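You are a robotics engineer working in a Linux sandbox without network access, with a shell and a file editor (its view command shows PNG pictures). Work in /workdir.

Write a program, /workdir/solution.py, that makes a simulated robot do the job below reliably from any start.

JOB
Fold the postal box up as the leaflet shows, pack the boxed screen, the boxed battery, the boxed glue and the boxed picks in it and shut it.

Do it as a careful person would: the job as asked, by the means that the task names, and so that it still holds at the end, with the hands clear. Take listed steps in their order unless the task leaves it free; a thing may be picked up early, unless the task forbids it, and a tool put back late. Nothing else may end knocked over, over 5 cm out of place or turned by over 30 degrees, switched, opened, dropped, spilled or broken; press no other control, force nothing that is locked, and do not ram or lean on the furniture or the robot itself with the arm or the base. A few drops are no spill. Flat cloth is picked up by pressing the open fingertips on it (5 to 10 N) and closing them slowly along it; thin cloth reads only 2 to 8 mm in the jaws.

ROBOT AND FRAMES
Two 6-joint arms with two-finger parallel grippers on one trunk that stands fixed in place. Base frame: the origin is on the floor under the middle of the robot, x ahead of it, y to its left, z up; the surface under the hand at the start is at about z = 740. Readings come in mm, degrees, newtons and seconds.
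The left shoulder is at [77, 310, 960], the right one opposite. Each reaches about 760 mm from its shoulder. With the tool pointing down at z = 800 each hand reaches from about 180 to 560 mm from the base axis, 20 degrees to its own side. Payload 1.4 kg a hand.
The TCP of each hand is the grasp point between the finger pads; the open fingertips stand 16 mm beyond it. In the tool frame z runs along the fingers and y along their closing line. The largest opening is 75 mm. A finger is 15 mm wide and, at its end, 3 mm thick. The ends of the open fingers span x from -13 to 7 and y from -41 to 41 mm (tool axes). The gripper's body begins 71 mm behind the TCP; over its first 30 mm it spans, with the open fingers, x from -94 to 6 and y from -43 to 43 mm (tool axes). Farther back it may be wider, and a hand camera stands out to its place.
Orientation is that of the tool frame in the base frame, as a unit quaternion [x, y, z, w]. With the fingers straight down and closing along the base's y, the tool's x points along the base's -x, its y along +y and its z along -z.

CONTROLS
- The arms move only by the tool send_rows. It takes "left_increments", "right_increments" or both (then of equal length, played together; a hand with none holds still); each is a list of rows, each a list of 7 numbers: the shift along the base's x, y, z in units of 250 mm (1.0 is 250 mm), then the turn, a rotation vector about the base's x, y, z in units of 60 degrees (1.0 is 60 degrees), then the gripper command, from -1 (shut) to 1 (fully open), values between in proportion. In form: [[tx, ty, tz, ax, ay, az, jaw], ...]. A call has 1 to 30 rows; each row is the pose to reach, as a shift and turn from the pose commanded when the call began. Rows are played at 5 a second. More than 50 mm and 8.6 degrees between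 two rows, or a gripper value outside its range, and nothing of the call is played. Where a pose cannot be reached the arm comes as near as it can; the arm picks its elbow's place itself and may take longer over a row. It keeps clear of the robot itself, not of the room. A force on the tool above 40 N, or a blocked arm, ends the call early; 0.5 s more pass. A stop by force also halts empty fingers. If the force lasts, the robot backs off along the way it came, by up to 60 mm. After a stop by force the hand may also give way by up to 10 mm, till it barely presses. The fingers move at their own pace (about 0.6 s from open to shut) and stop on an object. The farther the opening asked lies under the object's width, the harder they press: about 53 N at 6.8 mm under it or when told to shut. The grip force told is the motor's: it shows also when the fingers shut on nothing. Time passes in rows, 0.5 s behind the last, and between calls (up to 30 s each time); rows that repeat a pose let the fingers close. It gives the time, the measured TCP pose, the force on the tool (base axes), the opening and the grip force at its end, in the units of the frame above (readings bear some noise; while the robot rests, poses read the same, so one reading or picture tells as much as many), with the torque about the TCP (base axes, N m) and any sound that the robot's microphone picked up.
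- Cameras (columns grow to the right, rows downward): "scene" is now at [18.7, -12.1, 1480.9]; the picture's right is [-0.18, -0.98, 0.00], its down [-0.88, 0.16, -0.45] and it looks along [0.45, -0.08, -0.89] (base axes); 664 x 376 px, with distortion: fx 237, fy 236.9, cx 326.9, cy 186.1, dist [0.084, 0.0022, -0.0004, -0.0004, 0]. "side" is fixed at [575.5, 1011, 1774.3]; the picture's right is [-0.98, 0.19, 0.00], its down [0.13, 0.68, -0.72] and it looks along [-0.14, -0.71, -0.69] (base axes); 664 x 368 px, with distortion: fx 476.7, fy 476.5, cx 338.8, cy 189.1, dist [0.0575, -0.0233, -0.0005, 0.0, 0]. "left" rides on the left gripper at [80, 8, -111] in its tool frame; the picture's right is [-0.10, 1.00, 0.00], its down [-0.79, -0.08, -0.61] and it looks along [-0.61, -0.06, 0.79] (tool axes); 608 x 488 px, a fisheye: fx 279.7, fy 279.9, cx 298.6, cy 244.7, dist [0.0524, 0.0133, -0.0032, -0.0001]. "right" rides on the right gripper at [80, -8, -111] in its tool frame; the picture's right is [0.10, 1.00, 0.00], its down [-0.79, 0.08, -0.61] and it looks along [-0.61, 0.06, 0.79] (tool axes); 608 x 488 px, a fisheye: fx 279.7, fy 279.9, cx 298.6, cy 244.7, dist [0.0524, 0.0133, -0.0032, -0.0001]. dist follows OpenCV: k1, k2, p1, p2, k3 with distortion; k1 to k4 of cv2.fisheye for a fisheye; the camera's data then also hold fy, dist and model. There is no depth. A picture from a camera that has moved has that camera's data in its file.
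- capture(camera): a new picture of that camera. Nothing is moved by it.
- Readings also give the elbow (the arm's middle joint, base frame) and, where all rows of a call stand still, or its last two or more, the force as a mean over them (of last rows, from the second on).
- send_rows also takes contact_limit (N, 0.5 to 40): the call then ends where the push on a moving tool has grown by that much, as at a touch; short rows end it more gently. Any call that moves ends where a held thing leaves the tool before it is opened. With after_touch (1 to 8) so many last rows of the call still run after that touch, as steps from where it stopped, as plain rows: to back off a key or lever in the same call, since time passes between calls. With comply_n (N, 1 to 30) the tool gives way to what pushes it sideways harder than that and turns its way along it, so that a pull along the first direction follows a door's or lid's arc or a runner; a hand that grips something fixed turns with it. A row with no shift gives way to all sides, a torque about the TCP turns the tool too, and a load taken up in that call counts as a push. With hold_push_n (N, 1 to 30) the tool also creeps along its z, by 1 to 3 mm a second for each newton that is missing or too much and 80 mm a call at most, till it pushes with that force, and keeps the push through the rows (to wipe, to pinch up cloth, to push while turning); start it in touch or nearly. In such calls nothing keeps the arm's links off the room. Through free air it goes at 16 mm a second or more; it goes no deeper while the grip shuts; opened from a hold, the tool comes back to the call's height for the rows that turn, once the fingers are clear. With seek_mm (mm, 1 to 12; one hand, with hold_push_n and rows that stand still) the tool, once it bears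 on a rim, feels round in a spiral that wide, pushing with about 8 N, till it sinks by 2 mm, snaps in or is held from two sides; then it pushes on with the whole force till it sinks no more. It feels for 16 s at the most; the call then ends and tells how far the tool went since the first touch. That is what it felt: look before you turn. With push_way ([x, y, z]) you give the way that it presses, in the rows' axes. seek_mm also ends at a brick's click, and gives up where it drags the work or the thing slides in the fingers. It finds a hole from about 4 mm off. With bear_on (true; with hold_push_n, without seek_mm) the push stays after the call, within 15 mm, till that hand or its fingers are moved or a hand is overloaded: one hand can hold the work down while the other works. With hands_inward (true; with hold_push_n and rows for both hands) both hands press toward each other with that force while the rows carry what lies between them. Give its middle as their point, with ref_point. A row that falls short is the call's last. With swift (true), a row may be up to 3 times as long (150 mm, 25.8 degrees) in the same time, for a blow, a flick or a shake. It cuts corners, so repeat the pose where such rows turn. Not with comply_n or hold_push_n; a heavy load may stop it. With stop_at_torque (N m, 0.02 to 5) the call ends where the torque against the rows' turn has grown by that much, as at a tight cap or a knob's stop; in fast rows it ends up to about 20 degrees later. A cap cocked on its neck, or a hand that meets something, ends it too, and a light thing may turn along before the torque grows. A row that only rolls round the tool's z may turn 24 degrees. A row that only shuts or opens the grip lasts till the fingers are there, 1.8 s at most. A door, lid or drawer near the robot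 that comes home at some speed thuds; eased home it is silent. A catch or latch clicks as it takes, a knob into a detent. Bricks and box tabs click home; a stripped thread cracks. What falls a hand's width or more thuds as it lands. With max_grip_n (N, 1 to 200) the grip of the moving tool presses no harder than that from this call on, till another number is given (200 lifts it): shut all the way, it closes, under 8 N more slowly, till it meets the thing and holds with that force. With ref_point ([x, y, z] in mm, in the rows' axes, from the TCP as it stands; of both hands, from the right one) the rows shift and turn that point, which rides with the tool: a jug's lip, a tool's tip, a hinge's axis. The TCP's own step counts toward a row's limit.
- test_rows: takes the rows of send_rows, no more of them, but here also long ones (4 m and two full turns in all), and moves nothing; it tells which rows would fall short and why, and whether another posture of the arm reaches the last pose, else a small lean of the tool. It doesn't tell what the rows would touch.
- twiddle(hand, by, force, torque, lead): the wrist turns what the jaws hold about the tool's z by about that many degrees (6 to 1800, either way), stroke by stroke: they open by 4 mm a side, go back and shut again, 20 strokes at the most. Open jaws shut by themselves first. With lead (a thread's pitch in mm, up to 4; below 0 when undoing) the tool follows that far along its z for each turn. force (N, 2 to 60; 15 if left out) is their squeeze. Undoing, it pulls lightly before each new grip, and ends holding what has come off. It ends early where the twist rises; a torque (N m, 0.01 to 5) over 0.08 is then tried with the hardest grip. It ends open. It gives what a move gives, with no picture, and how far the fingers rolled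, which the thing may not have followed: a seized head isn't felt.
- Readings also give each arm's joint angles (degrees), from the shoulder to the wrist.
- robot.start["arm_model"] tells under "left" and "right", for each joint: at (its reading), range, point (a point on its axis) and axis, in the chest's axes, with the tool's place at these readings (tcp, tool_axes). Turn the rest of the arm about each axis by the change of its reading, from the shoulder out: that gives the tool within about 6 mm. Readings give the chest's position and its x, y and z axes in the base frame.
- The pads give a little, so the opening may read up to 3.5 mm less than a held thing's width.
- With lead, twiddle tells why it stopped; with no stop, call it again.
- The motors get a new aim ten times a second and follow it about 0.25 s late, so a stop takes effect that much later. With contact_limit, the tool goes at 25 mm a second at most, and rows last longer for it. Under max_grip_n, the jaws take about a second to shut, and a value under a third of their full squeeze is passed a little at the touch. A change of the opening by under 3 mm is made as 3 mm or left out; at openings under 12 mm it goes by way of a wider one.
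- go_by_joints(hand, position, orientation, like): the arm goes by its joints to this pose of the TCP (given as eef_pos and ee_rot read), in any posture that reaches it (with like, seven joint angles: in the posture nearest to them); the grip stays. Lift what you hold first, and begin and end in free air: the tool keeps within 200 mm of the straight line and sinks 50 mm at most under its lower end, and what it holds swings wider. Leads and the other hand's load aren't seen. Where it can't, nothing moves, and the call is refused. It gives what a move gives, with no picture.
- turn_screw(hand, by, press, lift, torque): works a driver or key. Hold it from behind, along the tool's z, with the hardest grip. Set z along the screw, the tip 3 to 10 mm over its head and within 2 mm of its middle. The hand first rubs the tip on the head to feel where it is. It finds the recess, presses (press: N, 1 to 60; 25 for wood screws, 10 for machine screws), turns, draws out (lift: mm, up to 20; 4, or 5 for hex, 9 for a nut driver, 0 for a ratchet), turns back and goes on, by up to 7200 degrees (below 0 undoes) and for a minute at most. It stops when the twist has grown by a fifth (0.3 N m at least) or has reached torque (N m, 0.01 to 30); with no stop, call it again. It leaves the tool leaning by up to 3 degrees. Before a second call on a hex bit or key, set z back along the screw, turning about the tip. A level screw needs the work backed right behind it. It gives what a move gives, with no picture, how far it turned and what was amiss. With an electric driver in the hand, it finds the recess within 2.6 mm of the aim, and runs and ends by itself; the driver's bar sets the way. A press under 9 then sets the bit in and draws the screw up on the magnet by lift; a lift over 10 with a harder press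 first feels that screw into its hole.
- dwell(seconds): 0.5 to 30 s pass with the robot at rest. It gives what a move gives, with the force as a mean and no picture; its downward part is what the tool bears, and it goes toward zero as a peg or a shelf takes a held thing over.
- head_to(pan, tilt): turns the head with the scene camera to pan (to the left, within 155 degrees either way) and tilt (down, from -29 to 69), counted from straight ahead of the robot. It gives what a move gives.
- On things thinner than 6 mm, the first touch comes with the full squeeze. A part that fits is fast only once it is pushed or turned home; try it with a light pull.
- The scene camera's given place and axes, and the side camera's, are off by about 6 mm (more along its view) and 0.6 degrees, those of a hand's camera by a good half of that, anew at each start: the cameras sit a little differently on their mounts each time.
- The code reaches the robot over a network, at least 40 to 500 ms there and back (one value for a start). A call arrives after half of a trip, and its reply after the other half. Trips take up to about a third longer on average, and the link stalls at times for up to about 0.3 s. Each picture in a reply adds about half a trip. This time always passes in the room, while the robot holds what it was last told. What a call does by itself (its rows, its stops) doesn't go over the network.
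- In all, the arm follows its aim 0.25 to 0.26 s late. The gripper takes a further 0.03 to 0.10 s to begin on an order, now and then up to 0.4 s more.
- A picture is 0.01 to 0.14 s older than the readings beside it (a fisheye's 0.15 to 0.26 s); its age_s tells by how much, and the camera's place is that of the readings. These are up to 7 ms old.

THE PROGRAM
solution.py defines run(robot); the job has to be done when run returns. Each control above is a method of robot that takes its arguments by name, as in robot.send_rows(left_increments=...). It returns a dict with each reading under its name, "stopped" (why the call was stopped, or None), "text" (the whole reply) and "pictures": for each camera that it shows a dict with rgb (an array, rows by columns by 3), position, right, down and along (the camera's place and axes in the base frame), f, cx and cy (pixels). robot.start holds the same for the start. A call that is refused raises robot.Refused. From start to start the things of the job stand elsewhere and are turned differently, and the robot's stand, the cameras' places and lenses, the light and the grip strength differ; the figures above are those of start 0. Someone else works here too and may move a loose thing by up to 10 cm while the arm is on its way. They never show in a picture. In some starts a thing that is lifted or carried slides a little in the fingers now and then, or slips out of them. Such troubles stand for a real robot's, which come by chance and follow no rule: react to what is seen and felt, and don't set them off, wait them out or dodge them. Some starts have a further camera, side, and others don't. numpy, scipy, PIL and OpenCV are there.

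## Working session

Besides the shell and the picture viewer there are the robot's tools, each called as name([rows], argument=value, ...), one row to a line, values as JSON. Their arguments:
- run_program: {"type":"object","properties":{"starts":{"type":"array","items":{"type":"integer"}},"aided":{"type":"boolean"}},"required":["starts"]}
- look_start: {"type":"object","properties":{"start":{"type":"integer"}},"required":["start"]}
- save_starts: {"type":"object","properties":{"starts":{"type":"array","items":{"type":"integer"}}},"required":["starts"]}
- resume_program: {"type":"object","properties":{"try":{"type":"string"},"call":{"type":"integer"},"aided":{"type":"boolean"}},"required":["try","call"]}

Start 0 reads:
t: 0.0
left_eef_pos: [345.1, 501.7, 951.2]
left_ee_rot: [-0.002, 1.0, 0.005, 0.002]
left_contact_force: [0.0, -0.2, -0.1]
left_wrist_torque: [0.0, -0.03, -0.01]
left_width: 75.0
left_finger_force: 0.0
left_joint angles: [-31.4, 25.1, 0.0, 80.3, 74.1, 90.4, -31.0]
left_elbow: [172.9, 369.1, 1199.0]
right_eef_pos: [292.5, -160.7, 1019.0]
right_ee_rot: [-0.002, 1.0, 0.004, 0.001]
right_contact_force: [-0.6, -0.6, 0.1]
right_wrist_torque: [0.0, 0.01, -0.04]
right_width: 75.0
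right_finger_force: 0.1
right_joint angles: [26.6, 8.6, 0.0, 86.4, 84.7, 89.7, 26.4]
right_elbow: [113.1, -272.9, 1220.9]
chest position: [-0.1, 0.1, 960.0]
chest axes: [[1.0, -0.0004, 0.0], [0.0004, 1.0, 0.0], [0.0, 0.0, 1.0]]
head pan, tilt: [-10.5, 63.0]
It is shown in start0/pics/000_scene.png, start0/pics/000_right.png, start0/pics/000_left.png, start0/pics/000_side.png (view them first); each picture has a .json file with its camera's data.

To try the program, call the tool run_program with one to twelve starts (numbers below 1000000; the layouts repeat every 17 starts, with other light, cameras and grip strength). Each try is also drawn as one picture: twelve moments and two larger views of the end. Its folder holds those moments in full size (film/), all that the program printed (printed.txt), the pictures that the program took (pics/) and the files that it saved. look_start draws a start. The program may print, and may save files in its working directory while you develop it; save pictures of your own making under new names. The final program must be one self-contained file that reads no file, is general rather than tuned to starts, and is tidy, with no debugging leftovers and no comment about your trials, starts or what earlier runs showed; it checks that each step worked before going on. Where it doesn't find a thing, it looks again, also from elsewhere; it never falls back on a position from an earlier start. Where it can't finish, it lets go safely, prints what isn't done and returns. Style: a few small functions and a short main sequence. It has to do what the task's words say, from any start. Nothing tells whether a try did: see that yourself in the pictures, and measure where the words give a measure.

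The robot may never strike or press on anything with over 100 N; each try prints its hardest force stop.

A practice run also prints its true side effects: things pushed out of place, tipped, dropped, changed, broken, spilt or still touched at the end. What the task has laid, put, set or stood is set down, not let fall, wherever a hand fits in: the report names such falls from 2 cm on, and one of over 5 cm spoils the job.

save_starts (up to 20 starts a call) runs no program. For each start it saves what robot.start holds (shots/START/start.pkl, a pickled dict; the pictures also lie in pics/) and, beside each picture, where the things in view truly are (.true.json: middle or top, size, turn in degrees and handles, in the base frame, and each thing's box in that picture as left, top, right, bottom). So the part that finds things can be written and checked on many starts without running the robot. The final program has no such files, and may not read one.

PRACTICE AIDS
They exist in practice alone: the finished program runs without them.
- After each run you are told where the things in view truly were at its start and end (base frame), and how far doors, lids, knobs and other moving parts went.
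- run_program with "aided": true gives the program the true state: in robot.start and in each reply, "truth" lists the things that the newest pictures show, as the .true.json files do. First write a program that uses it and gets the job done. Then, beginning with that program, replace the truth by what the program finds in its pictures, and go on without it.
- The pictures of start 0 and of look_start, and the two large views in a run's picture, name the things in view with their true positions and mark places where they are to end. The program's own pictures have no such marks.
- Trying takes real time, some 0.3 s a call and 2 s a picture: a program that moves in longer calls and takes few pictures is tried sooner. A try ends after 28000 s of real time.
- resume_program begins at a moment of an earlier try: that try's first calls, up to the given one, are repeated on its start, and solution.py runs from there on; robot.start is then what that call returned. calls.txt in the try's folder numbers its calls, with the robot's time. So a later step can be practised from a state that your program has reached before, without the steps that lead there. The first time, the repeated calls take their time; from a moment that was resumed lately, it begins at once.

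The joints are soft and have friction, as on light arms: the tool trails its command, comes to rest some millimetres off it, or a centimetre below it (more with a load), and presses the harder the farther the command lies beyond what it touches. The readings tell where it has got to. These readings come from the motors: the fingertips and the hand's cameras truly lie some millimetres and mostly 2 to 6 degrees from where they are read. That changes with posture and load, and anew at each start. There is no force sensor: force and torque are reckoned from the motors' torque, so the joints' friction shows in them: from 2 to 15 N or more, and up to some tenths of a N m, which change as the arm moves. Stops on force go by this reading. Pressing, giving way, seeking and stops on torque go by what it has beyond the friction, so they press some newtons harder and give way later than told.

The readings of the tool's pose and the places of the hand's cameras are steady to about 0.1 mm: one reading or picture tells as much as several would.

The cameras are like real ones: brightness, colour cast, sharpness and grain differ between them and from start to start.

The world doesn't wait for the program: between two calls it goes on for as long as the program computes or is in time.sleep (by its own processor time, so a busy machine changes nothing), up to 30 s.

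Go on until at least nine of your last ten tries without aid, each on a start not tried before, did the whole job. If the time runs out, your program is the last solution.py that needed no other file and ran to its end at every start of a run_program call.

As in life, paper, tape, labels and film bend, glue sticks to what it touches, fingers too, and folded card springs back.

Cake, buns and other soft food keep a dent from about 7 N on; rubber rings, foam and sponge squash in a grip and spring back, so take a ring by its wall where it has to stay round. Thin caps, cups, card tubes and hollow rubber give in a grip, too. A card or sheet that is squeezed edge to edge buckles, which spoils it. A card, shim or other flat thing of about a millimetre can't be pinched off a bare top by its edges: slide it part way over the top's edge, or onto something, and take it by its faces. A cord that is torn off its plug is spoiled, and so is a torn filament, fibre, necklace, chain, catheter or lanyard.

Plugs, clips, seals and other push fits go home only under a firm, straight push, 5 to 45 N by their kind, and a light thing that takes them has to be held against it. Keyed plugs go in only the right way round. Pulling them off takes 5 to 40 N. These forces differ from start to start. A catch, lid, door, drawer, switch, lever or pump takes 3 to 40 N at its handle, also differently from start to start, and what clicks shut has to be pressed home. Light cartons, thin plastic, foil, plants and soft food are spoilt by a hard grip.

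```bash
cd /workdir; ls -laR . | head -100; cat start0/pics/*.json | head -200
```

```text
.:
total 16
drwxr-xr-x  4 agent agent 4096 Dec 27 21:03 .
drwxr-xr-x 22 root  root  4096 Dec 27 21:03 ..
drwxr-xr-x  2 agent agent 4096 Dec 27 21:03 pics
drwxr-xr-x  3 agent agent 4096 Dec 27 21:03 start0

./pics:
total 8
drwxr-xr-x 2 agent agent 4096 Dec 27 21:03 .
drwxr-xr-x 4 agent agent 4096 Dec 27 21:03 ..

./start0:
total 12
drwxr-xr-x 3 agent agent 4096 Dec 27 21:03 .
drwxr-xr-x 4 agent agent 4096 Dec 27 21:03 ..
drwxr-xr-x 2 agent agent 4096 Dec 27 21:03 pics

./start0/pics:
total 1476
drwxr-xr-x 2 agent agent   4096 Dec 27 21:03 .
drwxr-xr-x 3 agent agent   4096 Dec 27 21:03 ..
-rw-r--r-- 1 agent agent    273 Jan  1  1970 000_left.json
-rw-r--r-- 1 agent agent 361194 Jan  1  1970 000_left.png
-rw-r--r-- 1 agent agent    271 Jan  1  1970 000_right.json
-rw-r--r-- 1 agent agent 468379 Jan  1  1970 000_right.png
-rw-r--r-- 1 agent agent    271 Jan  1  1970 000_scene.json
-rw-r--r-- 1 agent agent 303534 Jan  1  1970 000_scene.png
-rw-r--r-- 1 agent agent    271 Jan  1  1970 000_side.json
-rw-r--r-- 1 agent agent 342943 Jan  1  1970 000_side.png
{"position": [264.6, 507.9, 1061.0], "right": [0.0923, 0.9956, 0.0113], "down": [0.7864, -0.0798, 0.6126], "along": [0.6109, -0.0477, -0.7903], "f": 279.7, "cx": 298.6, "cy": 244.7, "fy": 279.9, "dist": [0.0524, 0.0133, -0.0032, -0.0001], "model": "fisheye", "age_s": 0.17}{"position": [213.1, -169.2, 1129.4], "right": [-0.1011, 0.9949, 0.0066], "down": [0.7864, 0.0759, 0.613], "along": [0.6094, 0.0672, -0.79], "f": 279.7, "cx": 298.6, "cy": 244.7, "fy": 279.9, "dist": [0.0524, 0.0133, -0.0032, -0.0001], "model": "fisheye", "age_s": 0.205}{"position": [18.7, -12.1, 1480.9], "right": [-0.183, -0.9831, 0.0], "down": [-0.8761, 0.1631, -0.4537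], "along": [0.446, -0.083, -0.8912], "f": 237.0, "cx": 326.9, "cy": 186.1, "fy": 236.9, "dist": [0.084, 0.0022, -0.0004, -0.0004, 0], "model": "radial", "age_s": 0.045}{"position": [575.5, 1011.0, 1774.3], "right": [-0.981, 0.194, 0.0], "down": [0.1339, 0.6773, -0.7234], "along": [-0.1403, -0.7096, -0.6905], "f": 476.7, "cx": 338.8, "cy": 189.1, "fy": 476.5, "dist": [0.0575, -0.0233, -0.0005, 0.0, 0], "model": "radial", "age_s": 0.034}
```

View /workdir/start0/pics/000_scene.png

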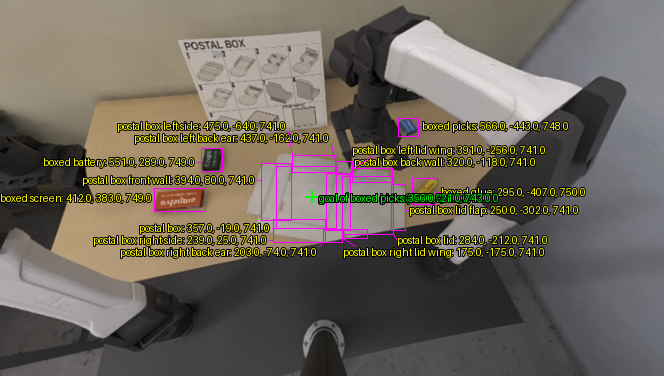

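View /workdir/start0/pics/000_right.png

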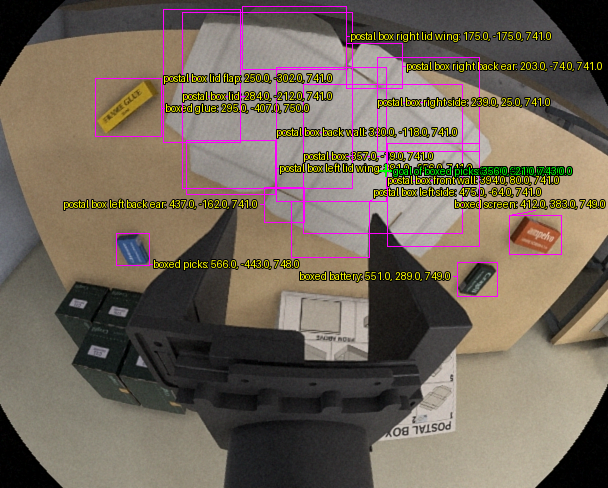

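View /workdir/start0/pics/000_left.png

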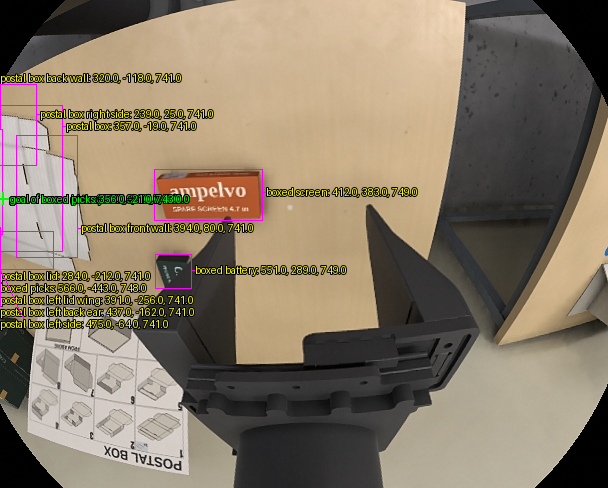

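View /workdir/start0/pics/000_side.png

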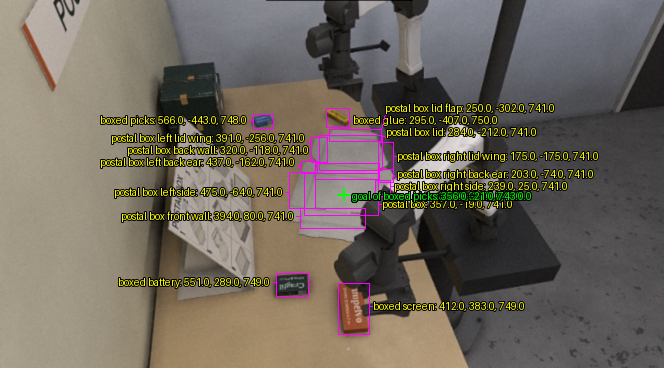

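save_starts(starts=[0,1,2,3,4,5,6,7,8,9,10,11,12,13,14,15,16])

```text
shots/0: start.pkl, pics/000_scene.true.json, pics/000_right.true.json, pics/000_left.true.json, pics/000_side.true.json
shots/1: start.pkl, pics/000_scene.true.json, pics/000_right.true.json, pics/000_left.true.json, pics/000_side.true.json
shots/2: start.pkl, pics/000_scene.true.json, pics/000_right.true.json, pics/000_left.true.json, pics/000_side.true.json
shots/3: start.pkl, pics/000_scene.true.json, pics/000_right.true.json, pics/000_left.true.json, pics/000_side.true.json
shots/4: start.pkl, pics/000_scene.true.json, pics/000_right.true.json, pics/000_left.true.json, pics/000_side.true.json
shots/5: start.pkl, pics/000_scene.true.json, pics/000_right.true.json, pics/000_left.true.json, pics/000_side.true.json
shots/6: start.pkl, pics/000_scene.true.json, pics/000_right.true.json, pics/000_left.true.json, pics/000_side.true.json
shots/7: start.pkl, pics/000_scene.true.json, pics/000_right.true.json, pics/000_left.true.json, pics/000_side.true.json
shots/8: start.pkl, pics/000_scene.true.json, pics/000_right.true.json, pics/000_left.true.json, pics/000_side.true.json
shots/9: start.pkl, pics/000_scene.true.json, pics/000_right.true.json, pics/000_left.true.json, pics/000_side.true.json
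shots/10: start.pkl, pics/000_scene.true.json, pics/000_right.true.json, pics/000_left.true.json, pics/000_side.true.json
shots/11: start.pkl, pics/000_scene.true.json, pics/000_right.true.json, pics/000_left.true.json, pics/000_side.true.json
shots/12: start.pkl, pics/000_scene.true.json, pics/000_right.true.json, pics/000_left.true.json, pics/000_side.true.json
shots/13: start.pkl, pics/000_scene.true.json, pics/000_right.true.json, pics/000_left.true.json, pics/000_side.true.json
shots/14: start.pkl, pics/000_scene.true.json, pics/000_right.true.json, pics/000_left.true.json, pics/000_side.true.json
shots/15: start.pkl, pics/000_scene.true.json, pics/000_right.true.json, pics/000_left.true.json, pics/000_side.true.json
shots/16: start.pkl, pics/000_scene.true.json, pics/000_right.true.json, pics/000_left.true.json, pics/000_side.true.json
```

```bash
cd /workdir; nproc; free -g; python3 -V; python3 -c "import cv2, scipy, numpy; print(cv2.__version__, scipy.__version__, numpy.__version__)"; pip list 2>/dev/null | head -50
```

```text
2
               total        used        free      shared  buff/cache   available
Mem:               3           0           3           0           0           3
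Swap:              0           0           0
Python 3.13.15
4.12.0 1.16.1 2.3.5
```

```bash
cd /workdir; ls -R shots/0; cat shots/0/pics/000_scene.true.json; python3 -c "
import pickle
s=pickle.load(open('shots/0/start.pkl','rb'))
for k,v in s.items():
    if k=='pictures':
        for c,p in v.items(): print(c,{kk:(vv.shape if kk=='rgb' else vv) for kk,vv in p.items()})
    else: print(k,':',v)
"
```

```text
shots/0:
pics
start.pkl

shots/0/pics:
000_left.json
000_left.png
000_left.true.json
000_right.json
000_right.png
000_right.true.json
000_scene.json
000_scene.png
000_scene.true.json
000_side.json
000_side.png
000_side.true.json
{"time_s": 0.0, "things": [{"name": "postal box", "centre": [357.0, -19.0, 741.0], "size": [203.0, 163.0, 3.0], "yaw": 159.0, "tilt": 0, "foot_top_z": [740.0, 743.0], "box": [276, 166, 336, 228]}, {"name": "boxed screen", "centre": [412.0, 383.0, 749.0], "size": [59.0, 132.0, 18.0], "yaw": 175.0, "tilt": 0, "foot_top_z": [740.0, 758.0], "box": [154, 188, 205, 211]}, {"name": "postal box inside", "top": [356.0, -21.0, 743.0], "size": [176.0, 126.0], "yaw": 159.0}, {"name": "boxed battery", "centre": [551.0, 289.0, 749.0], "size": [52.0, 82.0, 18.0], "yaw": 83.0, "tilt": 0, "foot_top_z": [740.0, 758.0], "box": [201, 148, 222, 171]}, {"name": "boxed glue", "centre": [295.0, -407.0, 750.0], "size": [24.0, 100.0, 20.0], "yaw": -146.0, "tilt": 0, "foot_top_z": [740.0, 760.0], "box": [412, 178, 437, 204]}, {"name": "boxed picks", "centre": [566.0, -443.0, 748.0], "size": [45.0, 62.0, 17.0], "yaw": -77.0, "tilt": 0, "foot_top_z": [740.0, 757.0], "box": [398, 118, 418, 136]}, {"name": "postal box back wall", "centre": [320.0, -118.0, 741.0], "moves": "turns", "axis": [-0.94, 0.35, 0.0], "pivot": [328.0, -96.0, 741.0], "now": -0.0, "shut_open": [90.0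, 0.0], "box": [326, 173, 350, 230]}, {"name": "postal box lid", "centre": [284.0, -212.0, 741.0], "moves": "turns", "axis": [-0.94, 0.35, 0.0], "pivot": [311.0, -141.0, 741.0], "now": -0.0, "shut_open": [90.0, 0.0], "box": [342, 176, 393, 234]}, {"name": "postal box right lid wing", "centre": [175.0, -175.0, 741.0], "handles": [[159.0, -180.0, 741.0]], "moves": "turns", "axis": [0.35, 0.94, 0.0], "pivot": [194.0, -178.0, 741.0], "now": 0.0, "shut_open": [90.0, 0.0], "box": [343, 229, 367, 238]}, {"name": "postal box right back ear", "centre": [203.0, -74.0, 741.0], "handles": [[199.0, -94.0, 741.0]], "moves": "turns", "axis": [-0.94, 0.35, 0.0], "pivot": [211.0, -48.0, 741.0], "now": 0.0, "shut_open": [90.0, 0.0], "box": [323, 229, 342, 242]}, {"name": "postal box left lid wing", "centre": [391.0, -256.0, 741.0], "handles": [[400.0, -271.0, 741.0]], "moves": "turns", "axis": [-0.35, -0.94, 0.0], "pivot": [375.0, -247.0, 741.0], "now": 0.0, "shut_open": [90.0, 0.0], "box": [352, 168, 392, 182]}, {"name": "postal box left back ear", "centre": [437.0, -162.0, 741.0], "handles": [[421.0, -178.0, 741.0]], "moves": "turns", "axis": [-0.94, 0.35, 0.0], "pivot": [448.0, -137.0, 741.0], "now": 0.0, "shut_open": [90.0, 0.0], "box": [335, 161, 352, 174]}, {"name": "postal box lid flap", "centre": [250.0, -302.0, 741.0], "handles": [[246.0, -314.0, 741.0]], "moves": "turns", "axis": [-0.94, 0.35, 0.0], "pivot": [257.0, -284.0, 741.0], "now": 0.0, "shut_open": [90.0, 0.0], "box": [391, 184, 405, 230]}, {"name": "postal box right side", "centre": [239.0, 25.0, 741.0], "moves": "turns", "axis": [0.35, 0.94, 0.0], "pivot": [262.0, 17.0, 741.0], "now": 0.0, "shut_open": [90.0, 0.0], "box": [273, 219, 325, 242]}, {"name": "postal box left side", "centre": [475.0, -64.0, 741.0], "moves":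 "turns", "axis": [-0.35, -0.94, 0.0], "pivot": [452.0, -55.0, 741.0], "now": 0.0, "shut_open": [90.0, 0.0], "box": [292, 155, 337, 172]}, {"name": "postal box front wall", "centre": [394.0, 80.0, 741.0], "moves": "turns", "axis": [0.94, -0.35, 0.0], "pivot": [386.0, 57.0, 741.0], "now": -0.0, "shut_open": [90.0, 0.0], "box": [261, 163, 291, 220]}]}stopped : None
text : t: 0.0
left_eef_pos: [345.1, 501.7, 951.2]
left_ee_rot: [-0.002, 1.0, 0.005, 0.002]
left_contact_force: [0.0, -0.2, -0.1]
left_wrist_torque: [0.0, -0.03, -0.01]
left_width: 75.0
left_finger_force: 0.0
left_joint angles: [-31.4, 25.1, 0.0, 80.3, 74.1, 90.4, -31.0]
left_elbow: [172.9, 369.1, 1199.0]
right_eef_pos: [292.5, -160.7, 1019.0]
right_ee_rot: [-0.002, 1.0, 0.004, 0.001]
right_contact_force: [-0.6, -0.6, 0.1]
right_wrist_torque: [0.0, 0.01, -0.04]
right_width: 75.0
right_finger_force: 0.1
right_joint angles: [26.6, 8.6, 0.0, 86.4, 84.7, 89.7, 26.4]
right_elbow: [113.1, -272.9, 1220.9]
chest position: [-0.1, 0.1, 960.0]
chest axes: [[1.0, -0.0004, 0.0], [0.0004, 1.0, 0.0], [0.0, 0.0, 1.0]]
head pan, tilt: [-10.5, 63.0]
t : 0.0
left_eef_pos : [345.1, 501.7, 951.2]
left_ee_rot : [-0.002, 1.0, 0.005, 0.002]
left_contact_force : [0.0, -0.2, -0.1]
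left_wrist_torque : [0.0, -0.03, -0.01]
left_width : 75.0
left_finger_force : 0.0
left_joint angles : [-31.4, 25.1, 0.0, 80.3, 74.1, 90.4, -31.0]
left_elbow : [172.9, 369.1, 1199.0]
right_eef_pos : [292.5, -160.7, 1019.0]
right_ee_rot : [-0.002, 1.0, 0.004, 0.001]
right_contact_force : [-0.6, -0.6, 0.1]
right_wrist_torque : [0.0, 0.01, -0.04]
right_width : 75.0
right_finger_force : 0.1
right_joint angles : [26.6, 8.6, 0.0, 86.4, 84.7, 89.7, 26.4]
right_elbow : [113.1, -272.9, 1220.9]
chest position : [-0.1, 0.1, 960.0]
chest axes : [[1.0, -0.0004, 0.0], [0.0004, 1.0, 0.0], [0.0, 0.0, 1.0]]
head pan, tilt : [-10.5, 63.0]
scene {'position': array([  18.7,  -12.1, 1480.9]), 'right': array([-0.183 , -0.9831,  0.    ]), 'down': array([-0.8761,  0.1631, -0.4537]), 'along': array([ 0.446 , -0.083 , -0.8912]), 'f': 237.0, 'cx': 326.9, 'cy': 186.1, 'fy': 236.9, 'dist': array([ 0.084 ,  0.0022, -0.0004, -0.0004,  0.    ]), 'model': 'radial', 'age_s': 0.045, 'rgb': (376, 664, 3)}
right {'position': array([ 213.1, -169.2, 1129.4]), 'right': array([-0.1011,  0.9949,  0.0066]), 'down': array([0.7864, 0.0759, 0.613 ]), 'along': array([ 0.6094,  0.0672, -0.79  ]), 'f': 279.7, 'cx': 298.6, 'cy': 244.7, 'fy': 279.9, 'dist': array([ 0.0524,  0.0133, -0.0032, -0.0001]), 'model': 'fisheye', 'age_s': 0.205, 'rgb': (488, 608, 3)}
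left {'position': array([ 264.6,  507.9, 1061. ]), 'right': array([0.0923, 0.9956, 0.0113]), 'down': array([ 0.7864, -0.0798,  0.6126]), 'along': array([ 0.6109, -0.0477, -0.7903]), 'f': 279.7, 'cx': 298.6, 'cy': 244.7, 'fy': 279.9, 'dist': array([ 0.0524,  0.0133, -0.0032, -0.0001]), 'model': 'fisheye', 'age_s': 0.17, 'rgb': (488, 608, 3)}
side {'position': array([ 575.5, 1011. , 1774.3]), 'right': array([-0.981,  0.194,  0.   ]), 'down': array([ 0.1339,  0.6773, -0.7234]), 'along': array([-0.1403, -0.7096, -0.6905]), 'f': 476.7, 'cx': 338.8, 'cy': 189.1, 'fy': 476.5, 'dist': array([ 0.0575, -0.0233, -0.0005,  0.    ,  0.    ]), 'model': 'radial', 'age_s': 0.034, 'rgb': (368, 664, 3)}
arm_model : {'left': {'at': [-31.4, 25.14, 0.0, 80.27, 74.13, 90.43, -31.04], 'range': [[-148.0, 173.0], [-88.0, 118.0], [0.0, 0.0], [2.0, 175.0], [-88.0, 88.0], [2.0, 178.0], [-118.0, 118.0]], 'point': [[60.0, 300.0, -40.9], [77.1, 310.4, 0.0], [77.1, 310.4, 0.0], [172.8, 368.8, 239.0], [388.0, 500.2, 231.7], [422.3, 521.1, 158.0], [388.6, 500.9, 122.4]], 'axis': [[0.0, 0.0, -1.0], [-0.521, 0.8536, 0.0], [0.0, 0.0, 0.0], [-0.521, 0.8536, 0.0], [-0.521, 0.8536, 0.0], [0.8535, 0.521, 0.008], [-0.0029, -0.0106, 0.9999]], 'slides': [False, False, False, False, False, False, False], 'tcp': [345.0, 502.0, -8.7], 'tool_axes': [[-1.0, -0.0063, -0.003], [-0.0064, 0.9999, 0.0106], [0.0029, 0.0106, -0.9999]]}, 'right': {'at': [26.63, 8.64, 0.0, 86.39, 84.75, 89.72, 26.36], 'range': [[-148.0, 173.0], [-88.0, 118.0], [0.0, 0.0], [2.0, 175.0], [-88.0, 88.0], [2.0, 178.0], [-118.0, 118.0]], 'point': [[60.0, -300.0, -40.9], [77.9, -291.0, 0.0], [77.9, -291.0, 0.0], [113.3, -273.2, 261.0], [336.2, -161.5, 299.3], [371.8, -143.7, 225.4], [336.5, -161.2, 190.0]], 'axis': [[0.0, 0.0, 1.0], [-0.4482, 0.8939,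 0.0], [0.0, 0.0, 0.0], [-0.4482, 0.8939, 0.0], [-0.4482, 0.8939, 0.0], [-0.8939, -0.4482, -0.0038], [0.0012, 0.0061, -1.0]], 'slides': [False, False, False, False, False, False, False], 'tcp': [292.7, -160.6, 58.9], 'tool_axes': [[-1.0, -0.0047, -0.0012], [-0.0047, 1.0, 0.0061], [0.0012, 0.0061, -1.0]]}}
```

```bash
cd /workdir; python3 -c "
import json,pickle,os
import numpy as np
for s in range(17):
    st=pickle.load(open(f'shots/{s}/start.pkl','rb'))
    th={}
    for c in ['scene','left','right','side']:
        f=f'shots/{s}/pics/000_{c}.true.json'
        if os.path.exists(f):
            for t in json.load(open(f))['things']: th[t['name']]=t
    print('start',s,list(st['pictures']),st['left_eef_pos'],st['right_eef_pos'],st['head pan, tilt'],st['chest position'])
    for n,t in th.items():
        if 'size' in t: print('   ',n,t.get('centre',t.get('top')),t['size'],t['yaw'])
    print('    lid', th['postal box lid']['centre'], [n for n in th if 'size' not in th[n]].__len__())
"
python3 -c "
from PIL import Image
ims=[Image.open(f'/workdir/shots/{s}/pics/000_scene.png') for s in range(17)]
W,H=ims[0].size
for k in range(2):
    m=Image.new('RGB',(W*3,H*3))
    for i,im in enumerate(ims[k*9:k*9+9]): m.paste(im,((i%3)*W,(i//3)*H))
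    m.save(f'/tmp/m{k}.png')
"
```

```text
start 0 ['scene', 'right', 'left', 'side'] [345.1, 501.7, 951.2] [292.5, -160.7, 1019.0] [-10.5, 63.0] [-0.1, 0.1, 960.0]
    postal box [357.0, -19.0, 741.0] [203.0, 163.0, 3.0] 159.0
    boxed screen [412.0, 383.0, 749.0] [59.0, 132.0, 18.0] 175.0
    postal box inside [356.0, -21.0, 743.0] [176.0, 126.0] 159.0
    boxed battery [551.0, 289.0, 749.0] [52.0, 82.0, 18.0] 83.0
    boxed glue [295.0, -407.0, 750.0] [24.0, 100.0, 20.0] -146.0
    boxed picks [566.0, -443.0, 748.0] [45.0, 62.0, 17.0] -77.0
    lid [284.0, -212.0, 741.0] 10
start 1 ['scene', 'right', 'left', 'side'] [319.7, 102.3, 952.7] [296.6, -152.9, 1023.5] [-0.4, 61.2] [0.1, -0.1, 959.9]
    postal box [433.0, 34.0, 741.0] [203.0, 163.0, 3.0] 155.0
    boxed screen [429.0, 342.0, 749.0] [59.0, 132.0, 18.0] -173.0
    postal box inside [433.0, 32.0, 743.0] [176.0, 126.0] 155.0
    boxed battery [588.0, 369.0, 749.0] [52.0, 82.0, 18.0] -173.0
    boxed glue [526.0, -457.0, 750.0] [24.0, 100.0, 20.0] 7.0
    boxed picks [300.0, -359.0, 748.0] [45.0, 62.0, 17.0] -13.0
    lid [346.0, -153.0, 741.0] 10
start 2 ['scene', 'right', 'left', 'side'] [372.2, 235.8, 952.8] [315.5, -111.3, 952.9] [-0.8, 68.8] [0.1, -0.1, 959.8]
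    postal box [372.0, 58.0, 741.0] [203.0, 163.0, 3.0] -169.0
    boxed screen [305.0, 399.0, 749.0] [59.0, 132.0, 18.0] 44.0
    postal box inside [373.0, 56.0, 743.0] [176.0, 126.0] -169.0
    boxed battery [478.0, 397.0, 749.0] [52.0, 82.0, 18.0] 138.0
    boxed glue [504.0, -370.0, 750.0] [24.0, 100.0, 20.0] 60.0
    boxed picks [299.0, -331.0, 748.0] [45.0, 62.0, 17.0] 87.0
    lid [411.0, -145.0, 741.0] 10
start 3 ['scene', 'right', 'left', 'side'] [338.0, 511.1, 952.8] [300.4, -145.0, 1004.2] [6.2, 63.8] [-0.0, -0.0, 960.2]
    postal box [392.0, 3.0, 741.0] [203.0, 163.0, 3.0] -178.0
    boxed screen [368.0, 476.0, 749.0] [59.0, 132.0, 18.0] -108.0
    postal box inside [392.0, 1.0, 743.0] [176.0, 126.0] -178.0
    boxed battery [463.0, 255.0, 749.0] [52.0, 82.0, 18.0] -101.0
    boxed glue [468.0, -470.0, 750.0] [24.0, 100.0, 20.0] 94.0
    boxed picks [319.0, -384.0, 748.0] [45.0, 62.0, 17.0] 47.0
    lid [399.0, -203.0, 741.0] 10
start 4 ['scene', 'right', 'left', 'side'] [266.3, 586.8, 953.9] [323.6, -78.6, 953.3] [18.6, 60.4] [0.0, 0.0, 959.9]
    postal box [442.0, 70.0, 741.0] [203.0, 163.0, 3.0] 1.0
    boxed screen [383.0, 589.0, 749.0] [59.0, 132.0, 18.0] -129.0
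    postal box inside [442.0, 72.0, 743.0] [176.0, 126.0] 1.0
    boxed battery [559.0, 423.0, 749.0] [52.0, 82.0, 18.0] 71.0
    boxed glue [348.0, -207.0, 750.0] [24.0, 100.0, 20.0] 172.0
    boxed picks [528.0, -240.0, 748.0] [45.0, 62.0, 17.0] -135.0Traceback (most recent call last):
  File "<string>", line 14, in <module>
    print('    lid', th['postal box lid']['centre'], [n for n in th if 'size' not in th[n]].__len__())
                     ~~^^^^^^^^^^^^^^^^^^
KeyError: 'postal box lid'
```

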